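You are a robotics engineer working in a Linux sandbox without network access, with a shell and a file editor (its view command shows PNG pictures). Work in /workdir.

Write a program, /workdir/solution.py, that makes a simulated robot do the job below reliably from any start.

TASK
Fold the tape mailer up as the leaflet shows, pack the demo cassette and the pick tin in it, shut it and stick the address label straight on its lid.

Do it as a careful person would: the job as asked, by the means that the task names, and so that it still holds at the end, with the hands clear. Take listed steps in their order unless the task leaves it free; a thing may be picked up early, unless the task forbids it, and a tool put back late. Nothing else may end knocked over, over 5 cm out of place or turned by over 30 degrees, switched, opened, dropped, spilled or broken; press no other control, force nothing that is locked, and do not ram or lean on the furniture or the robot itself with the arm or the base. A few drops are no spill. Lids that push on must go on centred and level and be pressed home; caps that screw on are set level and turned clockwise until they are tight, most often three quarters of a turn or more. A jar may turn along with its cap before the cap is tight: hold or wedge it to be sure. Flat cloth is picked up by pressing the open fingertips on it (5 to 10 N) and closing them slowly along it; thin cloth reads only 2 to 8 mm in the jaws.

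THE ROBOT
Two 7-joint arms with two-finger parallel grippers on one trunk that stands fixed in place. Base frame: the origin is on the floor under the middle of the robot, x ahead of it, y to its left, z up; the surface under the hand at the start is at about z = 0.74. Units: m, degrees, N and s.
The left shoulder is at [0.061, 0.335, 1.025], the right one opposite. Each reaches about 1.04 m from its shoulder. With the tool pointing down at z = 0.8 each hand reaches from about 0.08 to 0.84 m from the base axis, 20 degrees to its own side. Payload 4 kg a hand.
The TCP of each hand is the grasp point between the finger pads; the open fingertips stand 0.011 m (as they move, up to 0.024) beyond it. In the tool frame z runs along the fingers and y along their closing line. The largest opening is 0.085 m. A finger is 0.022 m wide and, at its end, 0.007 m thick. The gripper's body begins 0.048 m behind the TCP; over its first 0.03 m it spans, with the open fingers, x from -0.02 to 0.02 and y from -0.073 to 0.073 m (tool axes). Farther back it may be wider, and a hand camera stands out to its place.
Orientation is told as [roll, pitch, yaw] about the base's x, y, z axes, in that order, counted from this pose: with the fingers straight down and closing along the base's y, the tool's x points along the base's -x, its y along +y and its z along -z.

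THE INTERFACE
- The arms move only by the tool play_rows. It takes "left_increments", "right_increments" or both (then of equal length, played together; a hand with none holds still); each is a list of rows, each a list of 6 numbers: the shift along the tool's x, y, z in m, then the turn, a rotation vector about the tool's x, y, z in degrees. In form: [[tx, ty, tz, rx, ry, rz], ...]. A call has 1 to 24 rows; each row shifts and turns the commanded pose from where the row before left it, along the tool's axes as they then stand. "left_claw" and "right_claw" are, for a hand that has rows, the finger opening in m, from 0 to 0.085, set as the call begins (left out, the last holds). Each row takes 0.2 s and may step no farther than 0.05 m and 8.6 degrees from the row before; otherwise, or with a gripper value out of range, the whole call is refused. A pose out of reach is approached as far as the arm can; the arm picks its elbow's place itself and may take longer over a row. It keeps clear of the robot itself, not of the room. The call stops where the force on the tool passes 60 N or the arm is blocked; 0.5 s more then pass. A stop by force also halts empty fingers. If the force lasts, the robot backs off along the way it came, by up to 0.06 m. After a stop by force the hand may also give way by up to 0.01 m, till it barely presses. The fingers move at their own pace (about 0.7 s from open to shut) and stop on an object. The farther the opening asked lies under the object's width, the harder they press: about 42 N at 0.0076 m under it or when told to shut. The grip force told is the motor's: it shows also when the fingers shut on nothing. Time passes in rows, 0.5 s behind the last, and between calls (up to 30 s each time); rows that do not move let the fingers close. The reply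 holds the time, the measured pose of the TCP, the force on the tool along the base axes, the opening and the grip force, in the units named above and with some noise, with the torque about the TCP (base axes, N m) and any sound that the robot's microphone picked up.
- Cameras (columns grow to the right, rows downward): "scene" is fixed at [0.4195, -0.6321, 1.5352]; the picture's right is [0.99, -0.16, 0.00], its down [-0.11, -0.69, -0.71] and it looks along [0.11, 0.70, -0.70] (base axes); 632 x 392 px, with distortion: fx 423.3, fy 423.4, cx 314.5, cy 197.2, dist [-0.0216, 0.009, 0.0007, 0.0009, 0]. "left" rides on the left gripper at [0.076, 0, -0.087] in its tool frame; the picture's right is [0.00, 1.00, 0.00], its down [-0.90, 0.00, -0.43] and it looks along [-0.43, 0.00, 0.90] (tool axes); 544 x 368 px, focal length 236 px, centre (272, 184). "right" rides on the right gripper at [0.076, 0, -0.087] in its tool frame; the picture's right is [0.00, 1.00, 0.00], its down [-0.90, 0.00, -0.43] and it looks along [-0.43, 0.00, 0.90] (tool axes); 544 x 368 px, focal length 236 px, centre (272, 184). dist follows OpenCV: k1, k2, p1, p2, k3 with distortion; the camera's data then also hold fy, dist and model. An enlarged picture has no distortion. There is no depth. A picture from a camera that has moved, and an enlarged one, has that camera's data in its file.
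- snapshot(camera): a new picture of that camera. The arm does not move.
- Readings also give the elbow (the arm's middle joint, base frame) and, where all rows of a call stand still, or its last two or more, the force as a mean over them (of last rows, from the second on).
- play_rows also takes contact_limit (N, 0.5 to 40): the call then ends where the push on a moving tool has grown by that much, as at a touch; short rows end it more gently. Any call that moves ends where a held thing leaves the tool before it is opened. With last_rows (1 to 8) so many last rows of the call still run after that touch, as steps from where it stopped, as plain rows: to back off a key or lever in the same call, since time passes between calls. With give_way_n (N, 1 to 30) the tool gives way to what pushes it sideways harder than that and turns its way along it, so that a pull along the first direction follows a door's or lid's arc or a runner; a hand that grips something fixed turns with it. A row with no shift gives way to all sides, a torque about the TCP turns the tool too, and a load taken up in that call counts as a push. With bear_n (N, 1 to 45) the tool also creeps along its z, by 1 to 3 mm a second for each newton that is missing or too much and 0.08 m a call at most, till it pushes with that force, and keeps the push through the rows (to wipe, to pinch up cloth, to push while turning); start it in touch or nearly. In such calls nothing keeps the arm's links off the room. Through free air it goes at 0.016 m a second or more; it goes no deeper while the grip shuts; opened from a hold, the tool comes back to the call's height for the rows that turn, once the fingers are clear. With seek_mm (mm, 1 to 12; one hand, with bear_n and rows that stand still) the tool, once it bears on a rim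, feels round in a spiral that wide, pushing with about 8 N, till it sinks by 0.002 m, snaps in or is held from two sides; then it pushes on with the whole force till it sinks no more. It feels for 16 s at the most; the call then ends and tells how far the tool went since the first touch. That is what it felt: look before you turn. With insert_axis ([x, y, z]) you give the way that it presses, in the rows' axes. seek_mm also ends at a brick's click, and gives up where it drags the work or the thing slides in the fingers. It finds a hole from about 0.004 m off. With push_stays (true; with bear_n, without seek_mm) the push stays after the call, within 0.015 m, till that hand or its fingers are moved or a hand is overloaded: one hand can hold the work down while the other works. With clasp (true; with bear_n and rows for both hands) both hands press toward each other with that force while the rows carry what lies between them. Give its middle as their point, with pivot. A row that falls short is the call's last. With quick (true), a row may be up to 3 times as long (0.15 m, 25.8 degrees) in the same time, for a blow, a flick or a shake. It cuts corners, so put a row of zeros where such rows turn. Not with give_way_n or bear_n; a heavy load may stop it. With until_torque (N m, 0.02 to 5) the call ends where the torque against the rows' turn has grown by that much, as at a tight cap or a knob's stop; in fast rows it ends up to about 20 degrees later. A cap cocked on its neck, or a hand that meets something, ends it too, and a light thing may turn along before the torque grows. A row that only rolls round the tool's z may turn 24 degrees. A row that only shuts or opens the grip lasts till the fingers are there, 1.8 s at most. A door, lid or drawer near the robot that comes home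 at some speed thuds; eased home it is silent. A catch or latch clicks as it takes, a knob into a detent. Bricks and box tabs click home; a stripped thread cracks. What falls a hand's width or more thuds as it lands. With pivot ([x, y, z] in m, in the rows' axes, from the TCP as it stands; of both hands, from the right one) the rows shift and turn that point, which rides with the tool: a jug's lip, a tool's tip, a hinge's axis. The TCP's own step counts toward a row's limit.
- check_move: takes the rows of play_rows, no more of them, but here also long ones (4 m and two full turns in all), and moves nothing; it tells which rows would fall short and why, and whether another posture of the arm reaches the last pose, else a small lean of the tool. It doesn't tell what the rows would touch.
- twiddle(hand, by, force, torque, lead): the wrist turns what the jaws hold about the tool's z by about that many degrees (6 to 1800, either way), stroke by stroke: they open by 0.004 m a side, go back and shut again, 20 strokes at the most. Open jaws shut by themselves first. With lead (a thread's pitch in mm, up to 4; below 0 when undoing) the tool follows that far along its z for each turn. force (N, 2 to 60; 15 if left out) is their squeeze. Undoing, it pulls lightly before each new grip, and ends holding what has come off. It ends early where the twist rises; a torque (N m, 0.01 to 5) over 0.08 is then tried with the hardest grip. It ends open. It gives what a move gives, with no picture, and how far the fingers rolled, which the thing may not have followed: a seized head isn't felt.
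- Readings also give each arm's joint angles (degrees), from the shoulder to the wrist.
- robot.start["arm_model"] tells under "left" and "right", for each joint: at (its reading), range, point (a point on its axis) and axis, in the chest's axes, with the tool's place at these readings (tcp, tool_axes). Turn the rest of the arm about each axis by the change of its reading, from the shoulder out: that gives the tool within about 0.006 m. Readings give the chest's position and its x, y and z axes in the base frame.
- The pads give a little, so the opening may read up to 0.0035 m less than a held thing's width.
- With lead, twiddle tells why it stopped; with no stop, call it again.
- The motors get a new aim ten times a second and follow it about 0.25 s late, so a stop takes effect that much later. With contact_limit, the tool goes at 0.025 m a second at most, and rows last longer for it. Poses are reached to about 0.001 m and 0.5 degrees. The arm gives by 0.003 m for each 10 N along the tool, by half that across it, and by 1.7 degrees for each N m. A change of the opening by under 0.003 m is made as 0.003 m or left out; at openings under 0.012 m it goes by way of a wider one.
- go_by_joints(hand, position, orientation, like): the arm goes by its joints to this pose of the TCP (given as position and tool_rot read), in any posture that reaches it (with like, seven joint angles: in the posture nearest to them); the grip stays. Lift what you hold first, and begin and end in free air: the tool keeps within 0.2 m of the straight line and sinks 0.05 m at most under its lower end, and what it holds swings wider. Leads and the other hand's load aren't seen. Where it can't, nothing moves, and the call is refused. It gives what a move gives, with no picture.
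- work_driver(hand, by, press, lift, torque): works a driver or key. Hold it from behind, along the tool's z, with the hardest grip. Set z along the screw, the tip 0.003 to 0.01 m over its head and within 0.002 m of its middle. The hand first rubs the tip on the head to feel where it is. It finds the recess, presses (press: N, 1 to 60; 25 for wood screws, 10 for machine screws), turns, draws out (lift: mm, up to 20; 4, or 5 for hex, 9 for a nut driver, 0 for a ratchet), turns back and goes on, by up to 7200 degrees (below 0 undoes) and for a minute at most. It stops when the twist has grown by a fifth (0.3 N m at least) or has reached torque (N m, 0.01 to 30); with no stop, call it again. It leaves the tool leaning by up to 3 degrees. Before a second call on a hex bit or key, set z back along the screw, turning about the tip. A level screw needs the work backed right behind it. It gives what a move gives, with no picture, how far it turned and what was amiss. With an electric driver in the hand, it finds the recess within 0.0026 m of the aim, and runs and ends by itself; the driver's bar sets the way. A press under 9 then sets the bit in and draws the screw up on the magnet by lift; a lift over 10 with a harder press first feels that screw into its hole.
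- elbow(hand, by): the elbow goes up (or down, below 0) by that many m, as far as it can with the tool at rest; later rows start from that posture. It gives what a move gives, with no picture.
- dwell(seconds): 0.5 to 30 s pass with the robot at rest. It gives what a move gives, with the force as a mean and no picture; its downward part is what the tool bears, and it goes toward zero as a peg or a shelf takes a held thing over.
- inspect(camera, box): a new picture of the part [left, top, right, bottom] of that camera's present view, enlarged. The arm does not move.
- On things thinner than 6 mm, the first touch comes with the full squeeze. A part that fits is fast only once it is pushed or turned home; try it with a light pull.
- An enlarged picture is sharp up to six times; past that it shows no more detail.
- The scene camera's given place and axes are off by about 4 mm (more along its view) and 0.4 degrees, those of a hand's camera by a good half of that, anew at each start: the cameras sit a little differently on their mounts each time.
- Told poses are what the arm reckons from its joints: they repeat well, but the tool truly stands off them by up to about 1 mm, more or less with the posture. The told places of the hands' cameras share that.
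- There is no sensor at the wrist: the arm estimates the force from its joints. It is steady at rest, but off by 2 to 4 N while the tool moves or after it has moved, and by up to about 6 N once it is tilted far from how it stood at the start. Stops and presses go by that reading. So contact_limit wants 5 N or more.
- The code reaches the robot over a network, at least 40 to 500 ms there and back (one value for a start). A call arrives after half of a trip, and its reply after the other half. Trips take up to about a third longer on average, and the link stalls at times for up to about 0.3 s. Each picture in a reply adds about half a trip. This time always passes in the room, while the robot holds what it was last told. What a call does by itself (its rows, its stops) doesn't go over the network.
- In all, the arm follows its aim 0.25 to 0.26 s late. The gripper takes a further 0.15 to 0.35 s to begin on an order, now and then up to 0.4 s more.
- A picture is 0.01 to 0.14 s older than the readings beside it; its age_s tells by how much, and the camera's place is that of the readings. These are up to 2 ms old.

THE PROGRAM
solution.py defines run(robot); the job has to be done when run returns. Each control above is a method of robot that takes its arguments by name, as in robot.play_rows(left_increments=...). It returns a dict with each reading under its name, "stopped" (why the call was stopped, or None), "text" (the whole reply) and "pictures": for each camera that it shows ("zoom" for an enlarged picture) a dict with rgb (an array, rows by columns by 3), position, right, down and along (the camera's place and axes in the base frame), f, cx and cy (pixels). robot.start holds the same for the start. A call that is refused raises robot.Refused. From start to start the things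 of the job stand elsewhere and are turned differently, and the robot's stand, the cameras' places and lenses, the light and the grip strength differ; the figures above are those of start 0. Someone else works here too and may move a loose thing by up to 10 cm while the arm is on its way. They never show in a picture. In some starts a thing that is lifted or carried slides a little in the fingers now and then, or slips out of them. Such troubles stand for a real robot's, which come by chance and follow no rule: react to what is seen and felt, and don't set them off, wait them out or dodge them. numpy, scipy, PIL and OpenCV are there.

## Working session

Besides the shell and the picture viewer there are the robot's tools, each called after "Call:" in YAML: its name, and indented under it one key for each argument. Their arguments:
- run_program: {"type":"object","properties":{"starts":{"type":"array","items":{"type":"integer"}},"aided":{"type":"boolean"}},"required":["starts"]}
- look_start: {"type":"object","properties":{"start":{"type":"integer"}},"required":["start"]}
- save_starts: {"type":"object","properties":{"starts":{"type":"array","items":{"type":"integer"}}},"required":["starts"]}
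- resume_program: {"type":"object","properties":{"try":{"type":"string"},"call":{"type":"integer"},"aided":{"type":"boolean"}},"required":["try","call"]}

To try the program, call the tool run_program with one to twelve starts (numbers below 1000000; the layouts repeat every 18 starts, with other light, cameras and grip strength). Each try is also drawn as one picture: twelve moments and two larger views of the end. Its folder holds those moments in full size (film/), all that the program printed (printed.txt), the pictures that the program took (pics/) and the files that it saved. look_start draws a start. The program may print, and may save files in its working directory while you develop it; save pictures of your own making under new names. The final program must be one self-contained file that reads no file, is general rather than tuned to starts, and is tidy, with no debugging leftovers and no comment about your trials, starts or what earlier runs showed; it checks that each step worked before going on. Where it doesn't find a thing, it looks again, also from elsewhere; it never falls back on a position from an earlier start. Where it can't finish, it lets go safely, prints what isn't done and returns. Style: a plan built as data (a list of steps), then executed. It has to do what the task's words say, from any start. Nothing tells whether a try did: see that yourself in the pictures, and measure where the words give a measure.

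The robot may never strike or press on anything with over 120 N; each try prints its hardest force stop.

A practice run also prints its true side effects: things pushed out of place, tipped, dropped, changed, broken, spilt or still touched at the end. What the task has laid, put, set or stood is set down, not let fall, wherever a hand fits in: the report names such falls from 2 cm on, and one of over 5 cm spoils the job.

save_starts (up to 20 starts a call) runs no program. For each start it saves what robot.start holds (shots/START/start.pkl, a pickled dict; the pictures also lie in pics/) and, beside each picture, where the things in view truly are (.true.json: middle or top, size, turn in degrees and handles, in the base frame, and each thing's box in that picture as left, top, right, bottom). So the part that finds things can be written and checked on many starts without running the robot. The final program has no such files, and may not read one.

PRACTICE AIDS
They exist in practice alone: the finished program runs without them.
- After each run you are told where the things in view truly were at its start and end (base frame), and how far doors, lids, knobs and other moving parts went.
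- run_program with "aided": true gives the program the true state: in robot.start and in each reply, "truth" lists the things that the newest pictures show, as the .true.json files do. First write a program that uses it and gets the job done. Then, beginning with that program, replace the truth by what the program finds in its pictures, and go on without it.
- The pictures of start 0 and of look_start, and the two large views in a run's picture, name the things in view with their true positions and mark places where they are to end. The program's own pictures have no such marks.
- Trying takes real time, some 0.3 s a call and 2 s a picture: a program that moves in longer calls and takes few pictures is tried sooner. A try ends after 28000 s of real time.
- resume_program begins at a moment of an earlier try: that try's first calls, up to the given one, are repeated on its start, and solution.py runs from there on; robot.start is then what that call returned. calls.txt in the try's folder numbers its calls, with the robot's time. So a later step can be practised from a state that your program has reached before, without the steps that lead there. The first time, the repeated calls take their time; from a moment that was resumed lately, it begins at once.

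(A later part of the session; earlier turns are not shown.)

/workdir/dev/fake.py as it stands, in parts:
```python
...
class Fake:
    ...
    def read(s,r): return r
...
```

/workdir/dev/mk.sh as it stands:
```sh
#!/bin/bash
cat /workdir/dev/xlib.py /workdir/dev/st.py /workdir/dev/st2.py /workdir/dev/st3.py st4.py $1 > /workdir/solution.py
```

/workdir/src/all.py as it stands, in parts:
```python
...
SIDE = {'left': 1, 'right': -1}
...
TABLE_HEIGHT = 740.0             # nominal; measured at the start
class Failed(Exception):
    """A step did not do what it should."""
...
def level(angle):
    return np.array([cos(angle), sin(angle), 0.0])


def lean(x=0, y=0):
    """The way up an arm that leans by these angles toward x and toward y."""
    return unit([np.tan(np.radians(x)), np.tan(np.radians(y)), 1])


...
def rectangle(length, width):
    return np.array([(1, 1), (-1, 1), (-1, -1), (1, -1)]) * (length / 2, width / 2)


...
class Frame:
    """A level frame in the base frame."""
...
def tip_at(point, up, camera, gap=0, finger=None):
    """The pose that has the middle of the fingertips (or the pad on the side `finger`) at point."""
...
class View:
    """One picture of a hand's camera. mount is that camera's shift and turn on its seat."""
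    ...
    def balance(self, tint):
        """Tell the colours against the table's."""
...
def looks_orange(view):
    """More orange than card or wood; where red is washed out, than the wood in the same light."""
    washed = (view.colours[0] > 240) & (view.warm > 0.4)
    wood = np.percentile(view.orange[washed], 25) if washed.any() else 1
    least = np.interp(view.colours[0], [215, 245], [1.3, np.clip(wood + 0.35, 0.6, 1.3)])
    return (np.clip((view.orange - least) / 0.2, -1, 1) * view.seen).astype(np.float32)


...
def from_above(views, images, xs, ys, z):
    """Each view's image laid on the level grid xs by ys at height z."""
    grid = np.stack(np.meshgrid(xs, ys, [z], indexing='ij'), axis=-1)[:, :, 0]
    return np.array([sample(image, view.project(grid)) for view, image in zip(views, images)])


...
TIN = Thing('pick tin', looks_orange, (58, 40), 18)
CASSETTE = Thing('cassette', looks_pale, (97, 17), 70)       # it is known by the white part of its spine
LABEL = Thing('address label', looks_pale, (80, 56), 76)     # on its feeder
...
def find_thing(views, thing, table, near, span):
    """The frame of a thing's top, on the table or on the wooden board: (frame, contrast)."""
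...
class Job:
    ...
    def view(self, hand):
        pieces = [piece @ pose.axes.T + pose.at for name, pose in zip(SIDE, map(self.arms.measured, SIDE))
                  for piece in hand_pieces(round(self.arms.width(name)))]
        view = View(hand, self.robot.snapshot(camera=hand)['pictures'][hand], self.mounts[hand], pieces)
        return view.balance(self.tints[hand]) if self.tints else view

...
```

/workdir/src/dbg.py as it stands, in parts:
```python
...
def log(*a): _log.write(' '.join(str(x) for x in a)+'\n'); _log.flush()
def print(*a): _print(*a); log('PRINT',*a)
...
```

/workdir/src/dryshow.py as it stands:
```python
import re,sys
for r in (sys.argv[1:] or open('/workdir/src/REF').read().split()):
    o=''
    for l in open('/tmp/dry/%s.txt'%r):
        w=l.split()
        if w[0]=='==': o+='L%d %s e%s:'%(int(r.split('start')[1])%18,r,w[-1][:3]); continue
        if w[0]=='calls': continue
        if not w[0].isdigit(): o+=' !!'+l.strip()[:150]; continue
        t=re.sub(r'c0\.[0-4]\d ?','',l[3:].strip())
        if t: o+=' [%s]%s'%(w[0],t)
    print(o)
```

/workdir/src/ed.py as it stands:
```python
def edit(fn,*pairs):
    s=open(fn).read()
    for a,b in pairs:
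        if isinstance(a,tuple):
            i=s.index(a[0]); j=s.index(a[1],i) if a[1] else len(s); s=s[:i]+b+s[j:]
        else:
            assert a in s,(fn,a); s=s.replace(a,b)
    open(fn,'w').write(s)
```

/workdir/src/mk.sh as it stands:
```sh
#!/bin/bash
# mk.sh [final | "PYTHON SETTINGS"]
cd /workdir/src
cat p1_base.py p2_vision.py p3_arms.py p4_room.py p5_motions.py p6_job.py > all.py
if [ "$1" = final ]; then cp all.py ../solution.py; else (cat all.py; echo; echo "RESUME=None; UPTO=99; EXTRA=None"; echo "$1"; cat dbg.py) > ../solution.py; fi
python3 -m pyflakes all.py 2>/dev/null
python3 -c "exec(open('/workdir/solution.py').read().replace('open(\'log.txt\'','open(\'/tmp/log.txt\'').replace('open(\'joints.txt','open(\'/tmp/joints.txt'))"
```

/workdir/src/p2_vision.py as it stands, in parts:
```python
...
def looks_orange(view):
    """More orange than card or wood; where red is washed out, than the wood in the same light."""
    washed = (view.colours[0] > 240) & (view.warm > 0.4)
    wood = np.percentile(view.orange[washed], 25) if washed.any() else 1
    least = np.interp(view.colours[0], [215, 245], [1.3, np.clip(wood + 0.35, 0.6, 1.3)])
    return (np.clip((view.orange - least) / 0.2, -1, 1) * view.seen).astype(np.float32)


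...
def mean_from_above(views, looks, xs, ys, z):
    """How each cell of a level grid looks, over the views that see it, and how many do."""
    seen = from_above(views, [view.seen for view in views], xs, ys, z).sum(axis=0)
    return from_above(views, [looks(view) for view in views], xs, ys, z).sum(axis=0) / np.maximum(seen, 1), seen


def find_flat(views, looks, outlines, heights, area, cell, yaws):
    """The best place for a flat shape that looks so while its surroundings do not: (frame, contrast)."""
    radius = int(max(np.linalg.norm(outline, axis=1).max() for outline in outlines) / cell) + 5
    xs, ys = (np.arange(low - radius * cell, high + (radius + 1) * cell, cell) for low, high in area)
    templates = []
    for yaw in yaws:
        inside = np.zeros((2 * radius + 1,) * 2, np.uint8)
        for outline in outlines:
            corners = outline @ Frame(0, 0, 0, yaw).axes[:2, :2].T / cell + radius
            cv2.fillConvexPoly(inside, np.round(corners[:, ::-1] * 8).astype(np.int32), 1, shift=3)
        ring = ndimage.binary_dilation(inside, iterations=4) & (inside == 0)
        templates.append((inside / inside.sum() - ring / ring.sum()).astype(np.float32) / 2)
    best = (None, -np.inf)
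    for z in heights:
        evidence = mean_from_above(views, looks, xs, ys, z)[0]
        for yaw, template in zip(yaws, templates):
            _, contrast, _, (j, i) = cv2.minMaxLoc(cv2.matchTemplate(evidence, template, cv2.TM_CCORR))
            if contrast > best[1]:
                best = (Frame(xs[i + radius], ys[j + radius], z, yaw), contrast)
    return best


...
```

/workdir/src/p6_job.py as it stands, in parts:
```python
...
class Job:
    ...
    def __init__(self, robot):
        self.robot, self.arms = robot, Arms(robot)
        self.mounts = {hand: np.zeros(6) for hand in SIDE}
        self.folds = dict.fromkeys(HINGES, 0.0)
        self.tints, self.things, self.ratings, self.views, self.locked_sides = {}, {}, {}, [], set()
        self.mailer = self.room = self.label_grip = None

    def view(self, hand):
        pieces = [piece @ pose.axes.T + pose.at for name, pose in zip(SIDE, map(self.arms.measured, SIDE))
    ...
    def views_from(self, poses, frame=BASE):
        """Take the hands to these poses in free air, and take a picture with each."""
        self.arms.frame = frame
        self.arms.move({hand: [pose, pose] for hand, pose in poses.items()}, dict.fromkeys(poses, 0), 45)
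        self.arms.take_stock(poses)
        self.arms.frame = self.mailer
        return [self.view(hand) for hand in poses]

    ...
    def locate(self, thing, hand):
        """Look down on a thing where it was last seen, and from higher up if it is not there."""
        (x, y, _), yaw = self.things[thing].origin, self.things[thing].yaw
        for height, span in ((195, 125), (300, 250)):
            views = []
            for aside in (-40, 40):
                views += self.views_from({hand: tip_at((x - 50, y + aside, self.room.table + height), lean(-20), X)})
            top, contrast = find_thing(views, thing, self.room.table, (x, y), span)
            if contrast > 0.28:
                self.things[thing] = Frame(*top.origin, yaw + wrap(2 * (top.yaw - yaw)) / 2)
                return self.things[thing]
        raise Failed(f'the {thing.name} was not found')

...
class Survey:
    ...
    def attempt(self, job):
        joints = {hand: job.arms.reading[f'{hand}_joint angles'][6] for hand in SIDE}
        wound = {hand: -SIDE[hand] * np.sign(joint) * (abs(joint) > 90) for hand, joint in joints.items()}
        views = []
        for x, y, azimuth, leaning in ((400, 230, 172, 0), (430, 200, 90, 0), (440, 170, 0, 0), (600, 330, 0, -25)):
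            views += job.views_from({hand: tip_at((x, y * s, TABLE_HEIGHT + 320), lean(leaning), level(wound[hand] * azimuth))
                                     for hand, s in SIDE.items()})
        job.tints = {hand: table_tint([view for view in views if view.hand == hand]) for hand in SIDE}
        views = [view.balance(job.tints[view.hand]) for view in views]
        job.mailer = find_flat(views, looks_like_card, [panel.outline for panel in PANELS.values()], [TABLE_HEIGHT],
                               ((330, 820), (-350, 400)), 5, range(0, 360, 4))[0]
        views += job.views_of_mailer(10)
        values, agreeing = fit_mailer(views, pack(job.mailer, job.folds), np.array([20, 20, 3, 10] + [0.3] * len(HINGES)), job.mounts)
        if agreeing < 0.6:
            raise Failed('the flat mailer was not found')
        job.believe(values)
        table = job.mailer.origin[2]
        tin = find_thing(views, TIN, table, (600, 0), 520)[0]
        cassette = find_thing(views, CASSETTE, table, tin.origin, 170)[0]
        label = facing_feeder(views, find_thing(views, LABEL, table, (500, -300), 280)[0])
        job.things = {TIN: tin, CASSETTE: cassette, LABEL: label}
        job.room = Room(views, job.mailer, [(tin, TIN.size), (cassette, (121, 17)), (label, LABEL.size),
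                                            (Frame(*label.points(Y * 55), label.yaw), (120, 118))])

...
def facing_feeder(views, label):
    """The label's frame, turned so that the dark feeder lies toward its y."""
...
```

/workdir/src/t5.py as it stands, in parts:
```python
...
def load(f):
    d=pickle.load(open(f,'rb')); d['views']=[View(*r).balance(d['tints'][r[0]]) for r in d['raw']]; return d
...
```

View /tmp/a.png

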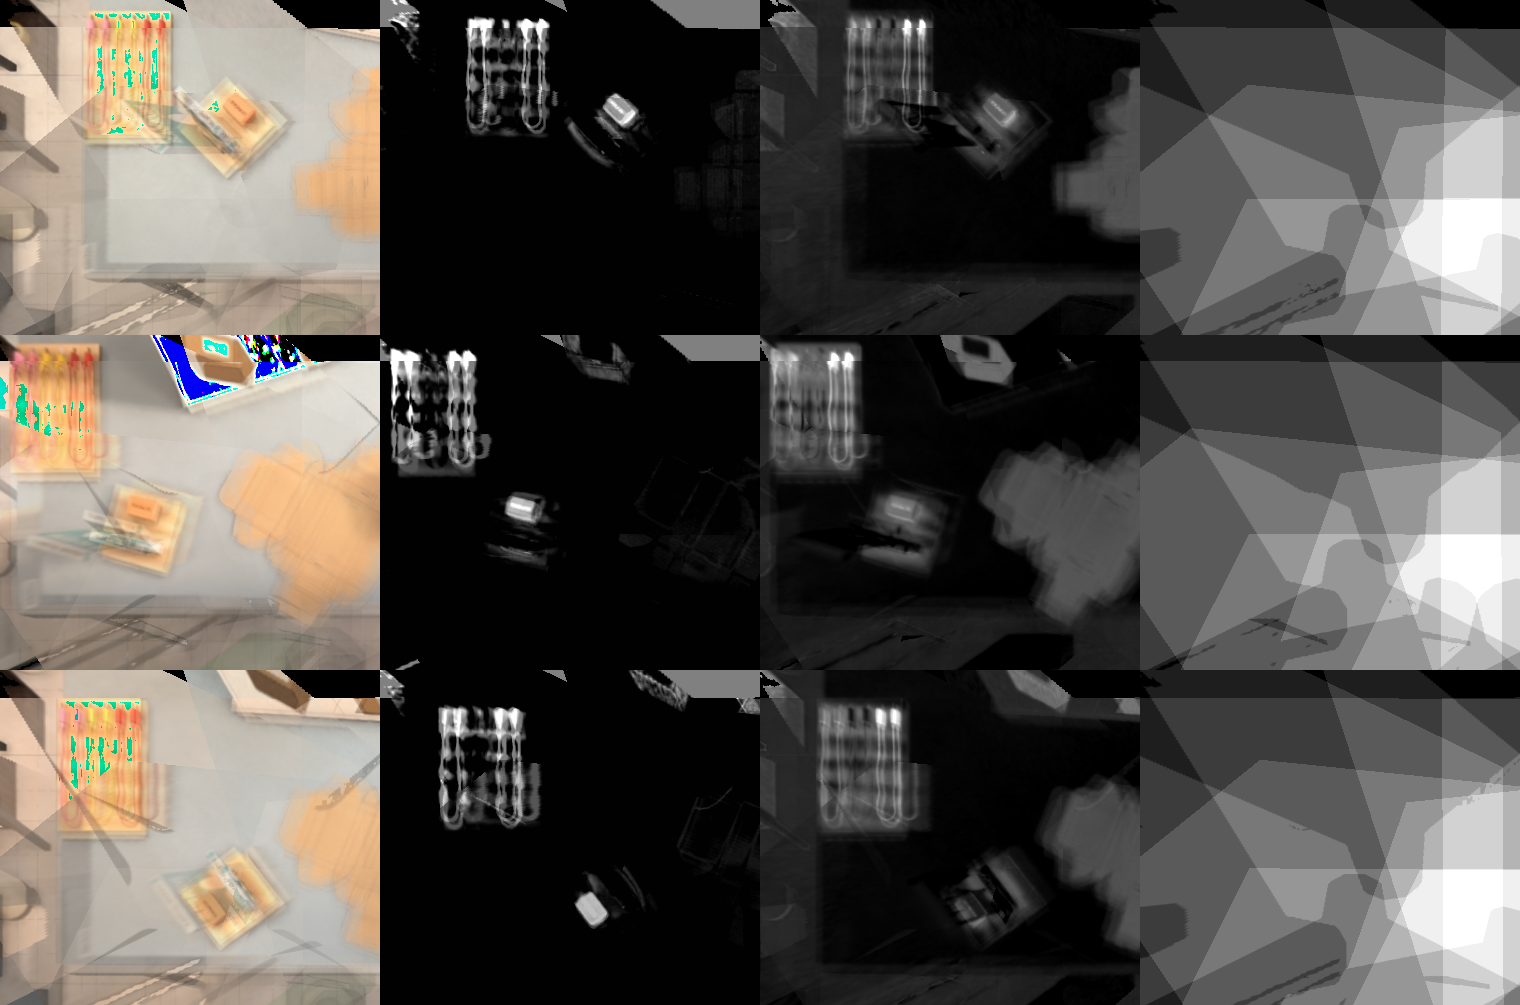

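```bash
cd /workdir/src; cat > t22.py <<'EOF'
# margins of the tin in saved surveys
import sys,pickle,glob
exec(open('/workdir/src/all.py').read())
def maps(ev,size,cell=3):
    out=[]
    radius=int(np.hypot(*size)/2/cell)+5
    for yaw in range(0,180,12):
        inside=np.zeros((2*radius+1,)*2,np.uint8); c=rectangle(*size)@Frame(0,0,0,yaw).axes[:2,:2].T/cell+radius
        cv2.fillConvexPoly(inside,np.round(c[:,::-1]*8).astype(np.int32),1,shift=3); ring=ndimage.binary_dilation(inside,iterations=4)&(inside==0)
        out.append(cv2.filter2D(ev,-1,(inside/inside.sum()-ring/ring.sum()).astype(np.float32)/2))
    return np.max(out,0)
f=sys.argv[1]; d=pickle.load(open(f,'rb'))
views=[View(*r).balance(d['tints'][r[0]]) for r in d['raw']]; o=f[14:25]
t=d['truth'].get('pick tin')
def hue(v,k):
    gb=v.warm*.6-v.orange*.27
    return np.minimum(looks_orange(v),np.clip((gb-k*v.orange*.27)/.05,-1,1)*v.seen+(1-v.seen)).astype(np.float32)*v.seen
if t:
    xs,ys=np.arange(80,1120,3.),np.arange(-520,620,3.); near=np.hypot(*np.meshgrid(xs-t['centre'][0]*1000,ys-t['centre'][1]*1000,indexing='ij')); z=769
    S=from_above(views,[v.seen for v in views],xs,ys,z).sum(0)
    for tag,lk in(('o',looks_orange),('h.4',lambda v:hue(v,.4)),('h.6',lambda v:hue(v,.6))):
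        ev=from_above(views,[lk(v) for v in views],xs,ys,z).sum(0)/np.maximum(S,1)
        for e in(ev,ndimage.grey_opening(ev,7)):
            m=maps(e,TIN.size); o+=' | %.2f %.2f'%(m[near<12].max(),m[near>50].max())
    print(o,flush=True)
EOF
ls /workdir/runs/0{89,92,94}*/look004.pkl /workdir/runs/084*/look004.pkl | xargs -P 4 -n 1 python3 t22.py 2>&1 | sort
```

```text
084_start38 | 0.80 0.43 | 0.74 0.27 | 0.80 0.27 | 0.74 0.27 | 0.80 0.28 | 0.73 0.27
084_start41 | 0.82 0.50 | 0.81 0.26 | 0.82 0.33 | 0.81 0.26 | 0.81 0.25 | 0.80 0.26
084_start44 | 0.52 0.55 | 0.40 0.35 | 0.52 0.33 | 0.40 0.35 | 0.52 0.33 | 0.40 0.35
084_start49 | 0.57 0.48 | 0.53 0.37 | 0.57 0.34 | 0.53 0.37 | 0.57 0.34 | 0.53 0.37
089_start36 | 0.81 0.45 | 0.77 0.31 | 0.81 0.31 | 0.77 0.31 | 0.81 0.31 | 0.73 0.31
089_start37 | 0.76 0.39 | 0.72 0.36 | 0.76 0.34 | 0.72 0.35 | 0.76 0.34 | 0.72 0.35
089_start39 | 0.66 0.45 | 0.67 0.33 | 0.66 0.32 | 0.67 0.33 | 0.66 0.32 | 0.67 0.33
089_start40 | 0.71 0.42 | 0.67 0.38 | 0.71 0.35 | 0.67 0.38 | 0.71 0.35 | 0.67 0.38
089_start42 | 0.78 0.48 | 0.78 0.27 | 0.78 0.28 | 0.78 0.27 | 0.78 0.28 | 0.78 0.27
089_start43 | 0.84 0.43 | 0.84 0.27 | 0.84 0.28 | 0.84 0.27 | 0.84 0.26 | 0.83 0.27
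092_start45 | 0.83 0.44 | 0.83 0.39 | 0.83 0.36 | 0.83 0.39 | 0.83 0.36 | 0.83 0.39
092_start46 | 0.49 0.42 | 0.44 0.39 | 0.49 0.37 | 0.44 0.39 | 0.49 0.37 | 0.44 0.39
092_start47 | 0.68 0.46 | 0.61 0.33 | 0.68 0.32 | 0.61 0.33 | 0.68 0.32 | 0.60 0.33
092_start48 | 0.64 0.40 | 0.63 0.36 | 0.64 0.30 | 0.63 0.32 | 0.64 0.30 | 0.63 0.32
092_start50 | 0.71 0.41 | 0.67 0.34 | 0.71 0.28 | 0.67 0.31 | 0.70 0.28 | 0.67 0.31
092_start51 | 0.75 0.50 | 0.75 0.39 | 0.75 0.36 | 0.75 0.39 | 0.75 0.36 | 0.75 0.39
092_start52 | 0.80 0.46 | 0.80 0.40 | 0.80 0.36 | 0.80 0.40 | 0.80 0.36 | 0.79 0.40
092_start53 | 0.81 0.51 | 0.81 0.39 | 0.81 0.35 | 0.81 0.39 | 0.81 0.35 | 0.81 0.39
092_start54 | 0.78 0.41 | 0.74 0.27 | 0.78 0.25 | 0.74 0.27 | 0.78 0.25 | 0.73 0.27
092_start57 | 0.63 0.44 | 0.65 0.32 | 0.63 0.30 | 0.65 0.31 | 0.63 0.30 | 0.65 0.31
092_start60 | 0.83 0.49 | 0.83 0.29 | 0.83 0.34 | 0.83 0.29 | 0.83 0.34 | 0.83 0.29
092_start61 | 0.84 0.43 | 0.84 0.38 | 0.84 0.35 | 0.84 0.38 | 0.84 0.35 | 0.82 0.38
094_start46 | 0.49 0.43 | 0.44 0.39 | 0.49 0.36 | 0.44 0.39 | 0.49 0.36 | 0.44 0.39
094_start52 | 0.81 0.46 | 0.81 0.35 | 0.81 0.32 | 0.81 0.35 | 0.81 0.32 | 0.81 0.35
094_start53 | 0.80 0.46 | 0.81 0.35 | 0.80 0.35 | 0.81 0.35 | 0.80 0.35 | 0.80 0.35
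094_start55 | 0.62 0.55 | 0.52 0.39 | 0.62 0.36 | 0.52 0.37 | 0.62 0.36 | 0.52 0.37
094_start56 | 0.79 0.45 | 0.76 0.26 | 0.79 0.29 | 0.76 0.26 | 0.79 0.29 | 0.76 0.26
094_start58 | 0.76 0.38 | 0.71 0.38 | 0.76 0.35 | 0.71 0.38 | 0.76 0.35 | 0.70 0.38
094_start59 | 0.71 0.33 | 0.70 0.27 | 0.71 0.27 | 0.70 0.27 | 0.70 0.27 | 0.70 0.27
094_start60 | 0.83 0.48 | 0.83 0.29 | 0.83 0.33 | 0.83 0.29 | 0.83 0.33 | 0.84 0.29
094_start61 | 0.84 0.42 | 0.84 0.37 | 0.84 0.34 | 0.84 0.37 | 0.84 0.34 | 0.83 0.37
094_start62 | 0.70 0.29 | 0.67 0.27 | 0.70 0.31 | 0.67 0.27 | 0.70 0.28 | 0.67 0.27
094_start66 | 0.68 0.49 | 0.68 0.32 | 0.68 0.32 | 0.68 0.32 | 0.68 0.32 | 0.68 0.32
094_start67 | 0.65 0.43 | 0.60 0.30 | 0.65 0.31 | 0.60 0.30 | 0.65 0.31 | 0.60 0.30
```

```bash
cd /workdir/src; cat > /tmp/e.py <<'EOF'
from ed import edit
edit('p2_vision.py',
('''    """More orange than card or wood; where red is washed out, than the wood in the same light."""''',
 '''    """More orange than card or wood (where red is washed out, than the wood in the same light), but not plain red."""'''),
("    return (np.clip((view.orange - least) / 0.2, -1, 1) * view.seen).astype(np.float32)",
 "    beyond = np.minimum((view.orange - least) / 0.2, (view.warm - 0.65 * view.orange) / 0.08)\n    return (np.clip(beyond, -1, 1) * view.seen).astype(np.float32)"),
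("        evidence = mean_from_above(views, looks, xs, ys, z)[0]\n","        evidence, seen = mean_from_above(views, looks, xs, ys, z)\n        evidence[seen < 0.9] = -1\n"))
edit('t22.py',("(('o',looks_orange),('h.4',lambda v:hue(v,.4)),('h.6',lambda v:hue(v,.6)))","(('o',looks_orange),)"),("for e in(ev,ndimage.grey_opening(ev,7)):","for e in(np.where(S<.9,-1,ev),):"),("m[near>50].max())","m[near>50].max()); k=np.unravel_index(np.where(near>50,m,-9).argmax(),m.shape); o+=' (%d %d)'%(xs[k[0]],ys[k[1]])"))
EOF
PYTHONPATH=. python3 /tmp/e.py && ./mk.sh "UPTO=99"; ls /workdir/runs/0{89,92,94}*/look004.pkl /workdir/runs/084*/look004.pkl | xargs -P 4 -n 1 python3 t22.py 2>&1 | sort | paste - - -; grep -h "find#2 " /workdir/runs/09[24]*/log.txt | cut -c1-100
```

```text
084_start38 | 0.80 0.28 (749 602)	084_start41 | 0.82 0.32 (746 602)	084_start44 | 0.52 0.27 (935 557)
084_start49 | 0.57 0.28 (893 509)	089_start36 | 0.81 0.29 (749 554)	089_start37 | 0.76 0.24 (857 -103)
089_start39 | 0.66 0.24 (623 410)	089_start40 | 0.71 0.22 (749 416)	089_start42 | 0.78 0.28 (896 23)
089_start43 | 0.84 0.28 (749 602)	092_start45 | 0.83 0.25 (791 506)	092_start46 | 0.49 0.23 (830 599)
092_start47 | 0.68 0.26 (779 503)	092_start48 | 0.64 0.28 (998 -229)	092_start50 | 0.71 0.27 (845 464)
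092_start51 | 0.75 0.32 (803 458)	092_start52 | 0.80 0.29 (749 551)	092_start53 | 0.81 0.26 (719 503)
092_start54 | 0.78 0.25 (749 554)	092_start57 | 0.63 0.25 (788 -55)	092_start60 | 0.83 0.34 (974 269)
092_start61 | 0.84 0.26 (749 602)	094_start46 | 0.49 0.23 (830 599)	094_start52 | 0.81 0.29 (749 548)
094_start53 | 0.80 0.24 (716 503)	094_start55 | 0.62 0.30 (839 452)	094_start56 | 0.79 0.30 (749 602)
094_start58 | 0.76 0.21 (572 404)	094_start59 | 0.71 0.20 (635 572)	094_start60 | 0.83 0.33 (977 269)
094_start61 | 0.84 0.26 (749 602)	094_start62 | 0.70 0.32 (926 464)	094_start66 | 0.68 0.28 (572 455)
094_start67 | 0.65 0.24 (926 17)		
  find#2 cassette 0.65 [579.7 369.5 821.6] 9 err [ 4.7 -0.2  0.6] 0.0
  find#2 cassette 0.45 [590.3 501.5 821.2] 74 err [ 5.  -1.   0.2] -0.8
  find#2 cassette 0.58 [576.4 369.6 820.3] 52 err [-5.5  1.5 -0.7] 0.5
  find#2 cassette 0.69 [475.2 244.5 821.5] 166 err [ 5.  -0.3  0.5] 0.4
  find#2 cassette 0.66 [594.4 275.4 821.4] 65 err [-7.5  0.4  0.4] -0.2
  find#2 cassette 0.57 [505.3 368.8 821.8] 5 err [ 5.2 -0.7  0.8] -0.1
  find#2 cassette 0.68 [483.1 398.5 821.1] 102 err [-4.8 -1.1  0.1] 0.3
  find#2 cassette 0.62 [614.2 406.4 821.2] 91 err [-4.5  0.9  0.2] 0.5
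  find#2 cassette 0.63 [636.9 385.5 822.3] 138 err [-5.3 -0.   1.3] 0.1
  find#2 cassette 0.56 [533.7 251.3 821.3] -2 err [-5.3 -0.9  0.3] -0.0
  find#2 cassette 0.53 [582.1 355.4 822. ] 85 err [-4.5 -1.5  0. ] -0.1
  find#2 cassette 0.70 [457.9 413.  820.9] 100 err [ 6.1  0.1 -1.1] -0.4
  find#2 cassette 0.44 [590.2 501.5 821. ] 74 err [ 4.9 -0.9  0. ] -0.8
  find#2 cassette 0.68 [483.1 397.9 821.1] 102 err [-5.4 -1.   0.1] 0.4
  find#2 cassette 0.62 [613.  405.3 821.2] 91 err [-5.7  2.1  0.2] 0.7
  find#2 cassette 0.70 [512.2 266.6 821. ] 40 err [ 4.8  0.7 -0. ] -0.2
  find#2 cassette 0.72 [555.4 478.6 821.7] 124 err [-5.3  1.8 -0.3] 0.6
  find#2 cassette 0.72 [422.2 208.2 820.6] 134 err [ 5.  -0.9 -0.4] -0.1
  find#2 cassette 0.71 [522.  421.1 821.7] 64 err [-6.2 -0.8  0.7] 0.2
  find#2 cassette 0.54 [582.2 355.4 822.1] 85 err [-4.5 -1.6  0.1] -0.2
  find#2 cassette 0.71 [458.  413.  820.5] 100 err [ 6.1  0.  -1.5] -0.5
  find#2 cassette 0.60 [740.2 337.2 821.5] 45 err [ 5.9 -1.4  0.5] -0.8
  find#2 cassette 0.70 [473.3 243.6 822.8] 166 err [6.6 1.  1.8] 0.5
  find#2 cassette 0.59 [560.3 283.2 820.2] 37 err [-4.7 -0.  -0.8] 0.3
```

```bash
cd /workdir/src; for k in "1 pick" "3 address"; do grep -h "find#$k" /workdir/runs/09[24]*/log.txt | awk '{print $4}' | sort | head -5 | xargs; done; echo locate; for k in "pick tin" cassette "address label"; do grep -h "find#[0-9][0-9] $k" /workdir/runs/09[24]*/log.txt | sed "s/.*$k //" | awk '{print $1}' | sort | head -6 | xargs; done; grep -h "left-tool\|held thing" /workdir/runs/09[24]*/log.txt | cut -c1-170 | sed 's/TEXT [0-9]*//; s/row [0-9]*//' | sort | uniq -c; grep -h "width left" /workdir/runs/09[24]*/log.txt | awk '$3>14{print $3}' | sort -n | uniq -c | xargs
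```

```text
0.31 0.32 0.41 0.42 0.45
0.57 0.59 0.63 0.68 0.69
locate
0.58 0.60 0.70 0.71 0.72 0.73
0.32 0.41 0.79 0.80 0.81 0.82
0.86 0.87 0.87 0.87 0.88 0.88
     25     stopped in  (left hand): the held thing left the tool; the commanded pose is now the measured one
     29     stopped in  (right hand): the held thing left the tool; the commanded pose is now the measured one
1 15.9 1 16.6 7 16.7 18 16.8 3 17.1 14 17.2 14 17.3 6 39.9 48 40.0 3 40.1
```

```bash
cd /workdir/runs; for d in 092_* 094_*; do python3 - $d <<'EOF'
import sys,re
d=sys.argv[1]; J={int(l.split()[0]):l.split()[2] for l in open(d+'/joints.txt')} if __import__('os').path.exists(d+'/joints.txt') else {}
o=d[4:]
for l in open(d+'/log.txt'):
    if l.startswith('STEP'): k=l.split()[1]
    if 'held thing' in l: c=int(l.split()[1]); o+=' %s:%s(%s,r%s)'%(k,J.get(c,''),'L' if '(left' in l else 'R',re.search(r'row (\d+)',l)[1])
print(o)
EOF
done
```

```text
start45 6:(L,r4) 8:(R,r4) 14:(R,r4)
start46
start47 6:(L,r4) 8:(R,r4)
start48 6:(L,r4) 6:(L,r6) 8:(R,r4) 14:(R,r4)
start50 6:(L,r4) 8:(R,r4)
start51 6:(L,r4) 8:(R,r4)
start52
start53 6:(L,r4)
start54 6:(L,r4) 8:(R,r4)
start57 6:(L,r4) 8:(R,r4) 14:(R,r4)
start60 6:(L,r4) 8:(R,r4) 14:(R,r4)
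start61
start46 6:click_side(L,r3) 8:click_side(R,r4)
start52 6:click_side(L,r4) 8:click_side(R,r4)
start53 6:click_side(L,r4)
start55 6:click_side(L,r4) 6:work(L,r6) 8:click_side(R,r4) 14:close_lid(R,r4)
start56 6:click_side(L,r4) 8:click_side(R,r4) 14:close_lid(R,r4)
start58 6:roll_side(L,r3) 6:click_side(L,r4) 8:click_side(R,r4) 14:close_lid(R,r4)
start59 6:click_side(L,r4) 8:click_side(R,r4) 15:peel_label(R,r8)
start60 6:click_side(L,r4) 14:close_lid(R,r4)
start61 6:click_side(L,r1) 8:click_side(R,r4) 14:close_lid(R,r3)
start62 6:click_side(L,r4) 8:click_side(R,r4) 14:close_lid(R,r4)
start66 6:click_side(L,r4) 8:click_side(R,r4)
start67 6:roll_side(L,r3) 6:click_side(L,r4) 8:click_side(R,r4)
```

```bash
cd /workdir/src; grep -n "STEP 9\|STEP 10\|find#\|look#" /workdir/runs/094_start62/log.txt | sed -n 18,36p | cut -c1-110; python3 - <<'EOF'
import pickle,cv2,numpy as np,glob
ims=[]
for run in('094_start62','094_start56','094_start55'):
    L=[l for l in open('/workdir/runs/%s/log.txt'%run)]
    i=[k for k,l in enumerate(L) if l.startswith('STEP 10')][0]
    n=int([l for l in L[:i] if 'look#' in l][-1].split('#')[1].split()[0]); m=int([l for l in L[:i] if 'find#' in l][-1].split('#')[1].split()[0])
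    a=pickle.load(open('/workdir/runs/%s/look%03d.pkl'%(run,n),'rb'))['raw'][0][1]['rgb']; b=pickle.load(open('/workdir/runs/%s/find%03d.pkl'%(run,m),'rb'))['raw']
    ims.append(np.hstack([a,b[0][1]['rgb'],b[1][1]['rgb']]))
cv2.imwrite('/tmp/a.png',np.vstack(ims)[:,:,::-1])
EOF
```

```text
106:  find#25 cassette 0.87 [740.1 337.1 821.7] 45 err [ 5.8 -1.4  0.7] -0.5
111:  look#26 c300 q0.88 (544 145 90) err [ 0.6 -0.2] 0.0 front=88/? back=90/? Ltop=90/86 RbackE=83/89 Rtop=90
113:STEP 10 pack the pick tin call 300 t=497/1300
114:  find#27 pick tin 0.72 [785.5 284.7 769.7] 46 err [ 0.1 -0.6  0.7] -0.4
120:  look#29 c317 q0.89 (544 145 90) err [ 0.6 -0.3] -0.1 front=88/? back=90/? Ltop=90/86 Rtop=90/79 Rinner=9
125:  look#30 c325 q0.86 (556 -35 98) err [ 0.4 -0.6] -0.1 front=88/? back=90/? Ltop=90/85 Linner=91/94 Rtop=9
131:  look#32 c344 q0.90 (555 -35 98) err [-0.1 -0.5] 0.2 front=89/? back=90/? Ltop=90/85 Linner=91/94 Lwing=8
136:  look#34 c362 q0.92 (555 -35 98) err [-0.3 -0.5] 0.5 front=89/? back=90/? Ltop=90/83 Linner=91/96 Lwing=8
140:  look#36 c380 q0.95 (554 -36 99) err [-0.6 -0.3] 0.5 front=89/? back=90/? tuck=63/63 Ltop=90/83 Linner=91
145:  look#38 c408 q0.99 (555 -35 99) err [-0.2 -0.4] 0.3 front=89/? back=92/? lid=88/? tuck=88/? Ltop=90/83 L
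147:  find#39 address label 0.88 [ 590.1 -359.3  816.6] 98 err [-0.5 -1.1  0.6] 0.4
151:  look#41 c436 q0.99 (556 -35 99) err [-0.4 -0.5] 0.4 front=89/? back=92/? Ltop=90/83 Linner=91/96 RbackE=
```

View /tmp/a.png

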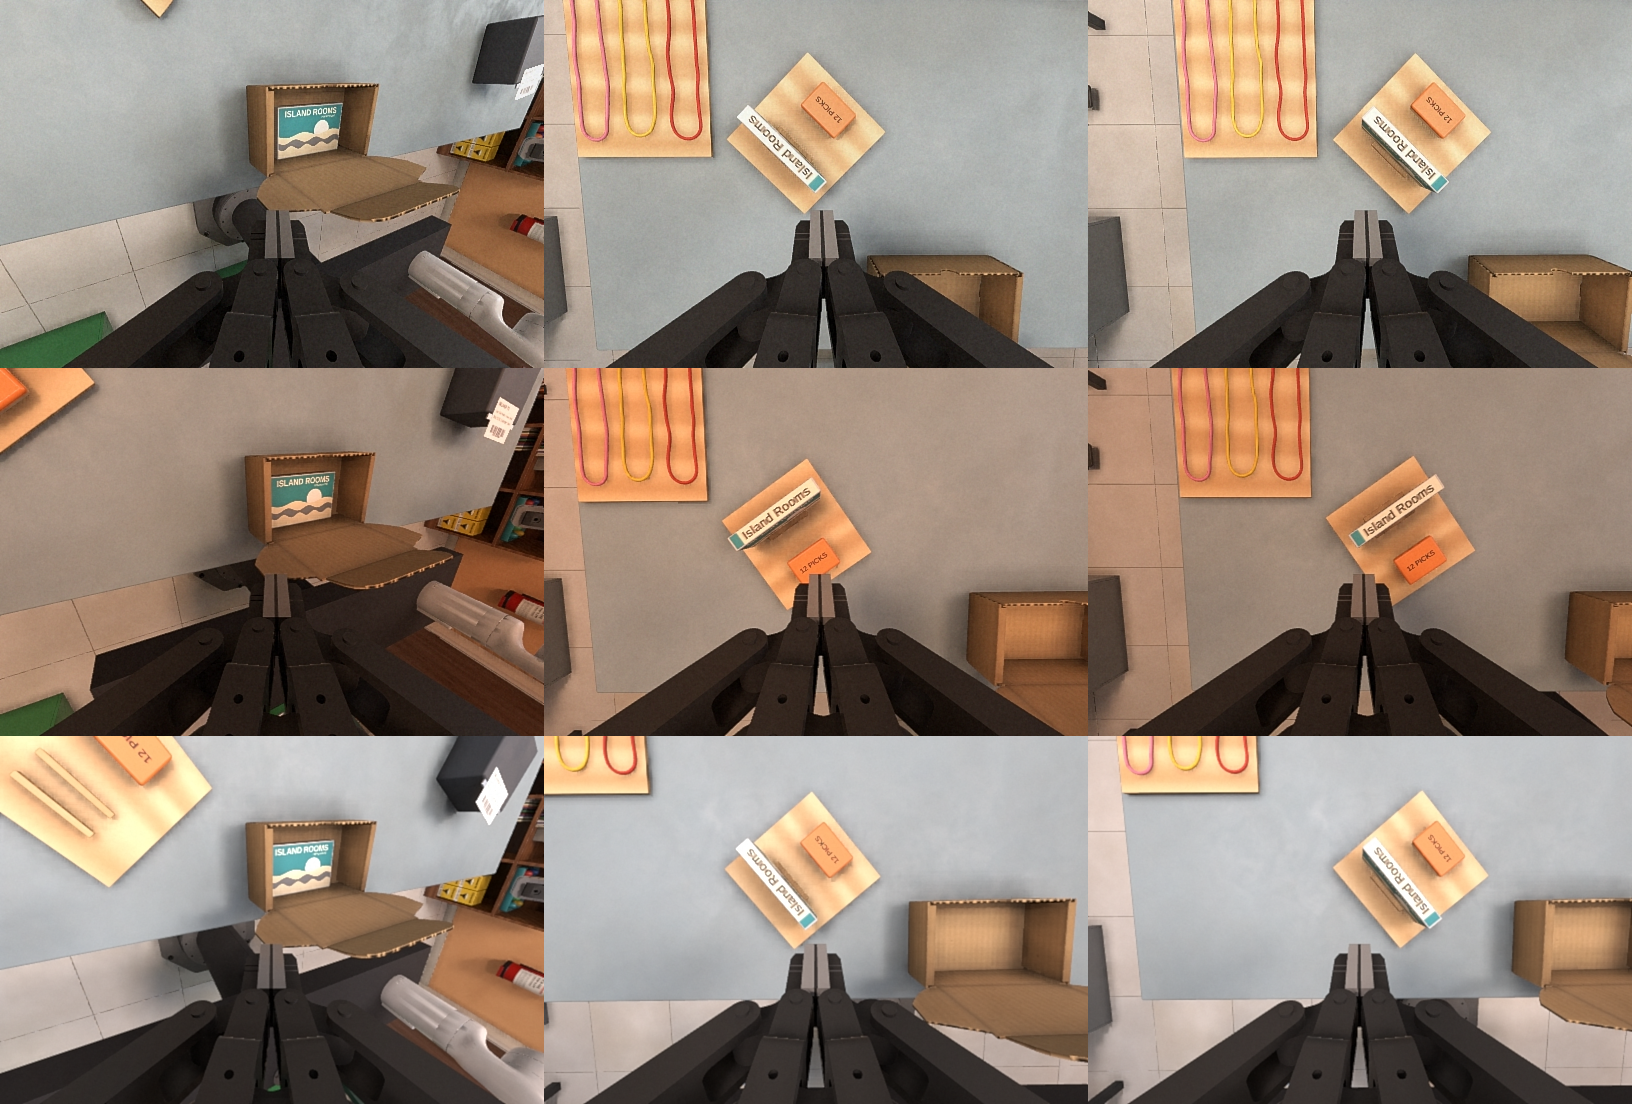

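```bash
cd /workdir/src; cat > /tmp/e.py <<'EOF'
from ed import edit
edit('p6_job.py',
("        self.mailer = self.room = self.label_grip = None\n","        self.mailer = self.room = self.label_grip = None\n        self.survey_shifts = itertools.cycle([(0, 0), (40, 70), (0, -40)])\n"),
("""        views = []
        for x, y, azimuth, leaning in ((400, 230, 172, 0), (430, 200, 90, 0), (440, 170, 0, 0), (600, 330, 0, -25)):
            views += job.views_from({hand: tip_at((x, y * s, TABLE_HEIGHT + 320), lean(leaning), level(wound[hand] * azimuth))
                                     for hand, s in SIDE.items()})
""","""        views, (ahead, apart) = [], next(job.survey_shifts)
        for x, y, azimuth, leaning in ((400, 230, 172, 0), (430, 200, 90, 0), (440, 170, 0, 0), (600, 330, 0, -25)):
            views += job.views_from({hand: tip_at((x + ahead, (y + apart) * s, TABLE_HEIGHT + 320), lean(leaning), level(wound[hand] * azimuth))
                                     for hand, s in SIDE.items()})
"""),
(("        tin = find_thing(views, TIN, table, (600, 0), 520)[0]","        job.things = {TIN"),
"""
        def find(thing, near, span):
            top, contrast = find_thing(views, thing, table, near, span)
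            if contrast < 0.22:
                raise Failed(f'the {thing.name} was not found')
            return top

        tin = find(TIN, (600, 0), 520)
        cassette = find(CASSETTE, tin.origin, 170)
        label = facing_feeder(views, find(LABEL, (500, -300), 280))
"""))
EOF
PYTHONPATH=. python3 /tmp/e.py && ./mk.sh "UPTO=99"; cat sim.py | head -70; mkdir -p /tmp/dry; cat REF | tr ' ' '\n' | xargs -P 4 -I{} sh -c 'python3 sim.py 0 {} > /tmp/dry/{}.txt 2>&1'; python3 dryshow.py
```

```text
# offline dry run of the plan: ideal outcomes, true kinematics, fine collision model
import sys,pickle,inspect,time,glob
exec(open('/workdir/src/all.py').read())
sys.path.insert(0,'/workdir/dev'); import col
np.set_printoptions(precision=0,suppress=True,linewidth=200)
class Kin:
    def __init__(s,m,chest=(0,0,1.0247)):
        s.at=np.array(m['at']); s.rng=np.array(m['range']); s.pt=np.array(m['point'])+chest; s.ax=np.array([unit(a) for a in m['axis']])
        s.tcp=np.array(m['tcp'])+chest; s.R=Rotation.from_matrix(np.array(m['tool_axes']).T).as_matrix()
    def fk(s,q):
        Rs=Rotation.from_rotvec(s.ax*np.radians(q-s.at)[:,None]).as_matrix()
        R=np.eye(3); t=np.zeros(3); P=[];A=[]
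        for i in range(7):
            P.append(R@s.pt[i]+t); A.append(R@s.ax[i]); t=t+R@(s.pt[i]-Rs[i]@s.pt[i]); R=R@Rs[i]
        return R@s.tcp+t,R@s.R,np.array(P),np.array(A)
    def ik(s,p,R,q0,centre=0.15,it=14):
        q=np.array(q0,float); mid=s.rng.mean(1); half=(s.rng[:,1]-s.rng[:,0])/2
        for i in range(it):
            pc,Rc,P,A=s.fk(q); e=np.r_[p-pc,.3*Rotation.from_matrix(R@Rc.T).as_rotvec()]
            if np.abs(e).max()<3e-4 and i>3: break
            J=np.vstack([np.cross(A,pc-P).T,.3*A.T]); Ji=J.T@np.linalg.inv(J@J.T+1e-4*np.eye(6)); dq=Ji@e
            if i<it-5: dq+=(np.eye(7)-Ji@J)@(-centre*((q-mid)/half)**5)
            dq*=min(1,.3/max(np.abs(dq).max(),1e-9)); q=np.clip(q+np.degrees(dq),s.rng[:,0],s.rng[:,1])
        return q,np.abs(e).max()
def fine(g): return [thinned(c,5) for c in col.hand(g)]
fine=lru_cache(None)(fine)
def card_cloud(frame,folds):
    out={}
    for (n,p),ax,o in zip(PANELS.items(),*panel_poses(frame,folds)):
        if n not in _PC: _PC[n]=col._poly(p.outline,3.5)[:,:2]
        out[n]=_PC[n]@ax[:,:2].T+o
    return out
_PC={}
def sh(h): return h.replace('left ','L').replace('right ','R').replace(' wall','').replace('wall ','').replace(' ear','E')
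class Fake:
    class Refused(Exception): pass
    def __init__(s,start,verbose):
        s.start=dict(start); s.r=dict(start); s.kin={h:Kin(start['arm_model'][h]) for h in SIDE}; s.q={h:np.array(start[h+'_joint angles']) for h in SIDE}
        s.pose={}; s.gap=dict.fromkeys(SIDE,85); s.v=verbose; s.job=None; s.n=0; s.t=0; s.worst={}
        for h in SIDE:
            s.pose[h]=Pose(np.array(start[h+'_position'])*1000,Rotation.from_euler('xyz',start[h+'_tool_rot'],degrees=True).as_matrix()*(-1,1,-1))
    def reply(s):
        r={'stopped':None,'text':'click','time_s':s.t}
        for h in SIDE:
            r[h+'_position']=s.pose[h].at/1000; r[h+'_tool_rot']=Rotation.from_matrix(s.pose[h].axes*(-1,1,-1)).as_euler('xyz',degrees=True)
            r[h+'_finger_gap']=s.gap[h]/1000; r[h+'_force']=[0,0,0]; r[h+'_joint angles']=s.q[h]
        return r
    def dwell(s,seconds): s.t+=seconds; return s.reply()
    def bad(s,k,v,where):
        if k not in s.worst or v<s.worst[k][0]: s.worst[k]=(v,where)
    def play_rows(s,**k):
        s.n+=1; job=s.job; hs=[h for h in SIDE if h+'_increments' in k]; N=len(k[hs[0]+'_increments']); s.t+=.2*N+.7
        fr=[f for f in inspect.stack(0) if f.function not in('play_rows','follow','move','go','jaws','pinch','press','relax')][0]; where='%s:%d'%(fr.function,fr.lineno)
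        for h in hs:
            if h+'_claw' in k: s.gap[h]=k[h+'_claw']*1000
        near={}
        if job.mailer is not None:
            cl=card_cloud(job.mailer,job.folds); names=np.concatenate([[n]*len(c) for n,c in cl.items()]); tree=spatial.cKDTree(np.vstack(list(cl.values())))
        for i in range(N):
            for h in hs:
                r=np.array(k[h+'_increments'][i]); assert np.linalg.norm(r[:3])<=.05 and np.linalg.norm(r[3:])<=8.6
                p=s.pose[h]; s.pose[h]=p=Pose(p.at+p.axes@r[:3]*1000,p.axes@Rotation.from_rotvec(r[3:],degrees=True).as_matrix())
                s.q[h],e=s.kin[h].ik(p.at/1000,p.axes,s.q[h])
                if e>.002: s.q[h],e=s.kin[h].ik(p.at/1000,p.axes,s.q[h],it=60)
                s.bad('ik',-e*1000,where+' '+h[0]+str(s.q[h]))
                L=np.linalg.norm(p.backed(WRIST).at-SHOULDER[h]); s.bad('far',730.5-L,where); s.bad('near',L-260,where)
                F,P=(c@p.axes.T+p.at for c in fine(round(s.gap[h]))); C=np.vstack([F,P])
                if job.room is not None:
                    ii=[np.clip(np.round((v-g[0])/6),0,len(g)-1).astype(int) for v,g in zip((C-Z*job.room.table).T,(Room.XS,Room.YS,Room.ZS))]
                    if fr.function not in('attempt','let_go') : s.bad('room',float(job.room.distance[ii[0],ii[1],ii[2]].min()),where)
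L0 092_start54 e303: [1]c2.49 [2]c2.49 [3]>(664 -12 98)  [5]>(412 108 90)  [6]hands=7@<lambda>:84 [8]hands=6@<lambda>:84 [11]>(508 36 98)  [15]near=-4@peel_label:1318 room=-10@peel_label:1320
L1 089_start37 e351: [1]c0.50 far=1@views_from:1380 [2]far=0@views_from:1380 [3]>(688 -36 90)  [5]>(424 -96 90)  [6]hands=7@<lambda>:84 [7]>(436 12 90)  [8]hands=6@<lambda>:84 [10]>(484 -72 98)  [15]near=-1@peel_label:1318 room=-14@peel_label:1320
L2 084_start38 e303: [1]c2.62 [2]c3.46 [3]>(640 120 90)  [6]>(400 144 90) hands=7@<lambda>:84 [8]hands=6@<lambda>:84 [12]>(484 108 106)  [15]near=-12@peel_label:1318 room=-40@peel_label:1318
L3 092_start57 e303: [1]c0.69 [2]c0.69 [3]>(604 -72 98)  [6]>(436 -60 90) hands=7@<lambda>:84 [8]hands=6@<lambda>:84 [11]>(496 -84 98)  [15]room=-9@peel_label:1320
L4 089_start40 e249: [3]>(592 -72 98)  [5]>(400 -156 90)  [6]hands=7@<lambda>:84 [7]>(400 -72 98)  [8]hands=6@<lambda>:84 [11]>(484 -132 98)  [15]room=-15@peel_label:1320
L5 084_start41 e303: [1]c2.50 [2]c2.58 [3]>(652 120 90)  [5]>(412 48 82)  [6]hands=7@<lambda>:84 [7]>(412 120 90)  [8]hands=6@<lambda>:84 [12]>(532 60 98)  [15]c0.55 room=-54@peel_label:1318
L6 092_start60 e399: [1]c2.92 [2]c2.92 [3]>(712 132 90) far=-2@views_from:1380 [5]>(472 12 90)  [6]hands=7@<lambda>:84 [7]>(484 120 90)  [8]>(496 84 74) hands=6@<lambda>:84 [9]>(496 60 90)  [13]>(508 48 106)  [15]room=-37@peel_label:1318
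L7 093_start61 e303: [1]c2.50 [2]c2.70 [3]>(640 120 90)  [5]>(412 48 74)  [6]hands=7@<lambda>:84 [7]>(400 144 90)  [8]hands=6@<lambda>:84 [12]>(532 60 98)  [15]near=-3@peel_label:1318 room=-14@peel_label:1320
L8 084_start44 e447: [3]>(736 -60 90) c0.75 far=1@slide:1529 [4]>(544 36 106)  [6]hands=7@<lambda>:84 [8]>(508 -24 90) c1.29 hands=6@<lambda>:84 [9]>(532 120 90)  [11]>(544 -24 98)  [15]room=-9@peel_label:1320
L9 092_start45 e303: [3]>(628 0 98) far=1@slide:1529 [6]>(412 108 90) far=0@take:1162 hands=7@<lambda>:84 [8]hands=6@<lambda>:84 [10]>(496 36 98)  [15]room=-32@peel_label:1318
L10 092_start46 e453: [3]>(736 132 90) c1.76 far=0@slide:1529 [4]>(556 132 106) far=0@take:1162 [6]hands=7@<lambda>:84 [8]>(520 -24 90) c1.91 ik=-9@click_side:1140 r[ 18.  76.  -5.  14.  -6. 117. -22.] far=1@click_side:1140 hands=6@<lambda>:84 [9]>(544 168 90)  [11]>(544 24 90)  [15]c3.04 room=-32@peel_label:1318
L11 092_start47 e399: [3]>(700 96 90)  [5]>(496 24 98)  [6]hands=7@<lambda>:84 [7]>(496 120 90)  [8]>(496 84 74) hands=6@<lambda>:84 [9]>(508 24 98)  [15]room=-22@peel_label:1318
L12 092_start48 e255: [1]c1.50 [2]c0.72 [3]>(628 -36 82) far=1@slide:1529 [5]>(592 -204 98)  [6]>(532 -96 114) hands=7@<lambda>:84 [7]>(400 72 98)  [8]hands=6@<lambda>:84 [9]>(460 -12 90)  [13]>(568 -72 106)  [15]ik=-28@peel_label:1318 r[-24.  -4.  13. 145. -53.  42.  87.] near=-40@peel_label:1318 room=-15@peel_label:1320
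L13 084_start49 e399: [1]c3.06 [2]c1.07 [3]>(712 60 90)  [5]>(484 -36 82) c0.71 [6]>(484 24 98) c1.08 hands=7@<lambda>:84 [7]>(496 96 74) c0.60 [8]c0.52 ik=-135@click_side:1140 r[  40.   75.   71.   36.  102. -117. -175.] hands=6@<lambda>:84 [9]>(496 24 90)  [13]>(496 -36 98)  [14]ik=-395@close_lid:1286 r[  63.   84.  102.   72.   95. -113. -175.] [15]room=-10@peel_label:1320
L14 092_start50 e351: [1]c1.05 [2]c1.05 [3]>(664 -36 98) hands=1@take:1162 [5]>(436 -24 90)  [6]hands=7@<lambda>:84 [7]>(448 36 90)  [8]hands=6@<lambda>:84 [12]>(472 -36 98)  [15]room=-15@peel_label:1320
L15 092_start51 e351: [1]c2.49 [2]c2.49 [3]>(664 -24 98) ik=-428@lift_back_wall:1025 r[  53.   73.  105.   54.   95. -111. -175.] [4]ik=-413@crease_back_wall:1037 r[  56.   77.  100.   60.   94.  -94. -175.] [5]>(448 -12 90)  [6]hands=7@<lambda>:84 [7]>(448 48 90)  [8]ik=-46@click_side:1140 r[  43.   74.   70.   42.  113. -117. -175.] hands=6@<lambda>:84 [11]>(520 -12 98)  [14]ik=-432@close_lid:1286 r[  60.   82.   99.   62.   95. -111. -175.] [15]room=-15@peel_label:1320
L16 093_start52 e303: [1]c2.49 [2]c2.49 [3]>(664 96 90) far=1@slide:1529 [5]>(412 12 74) far=1@take:1162 [6]hands=7@<lambda>:84 [7]>(412 108 90)  [8]hands=6@<lambda>:84 [11]>(508 36 98)  [15]near=-4@peel_label:1318 room=-10@peel_label:1320
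L17 093_start53 e399: [3]>(700 60 90)  [5]>(484 60 90)  [6]hands=7@<lambda>:84 [8]>(496 72 74) hands=6@<lambda>:84 [9]>(508 36 98)  [15]room=-10@peel_label:1320
```

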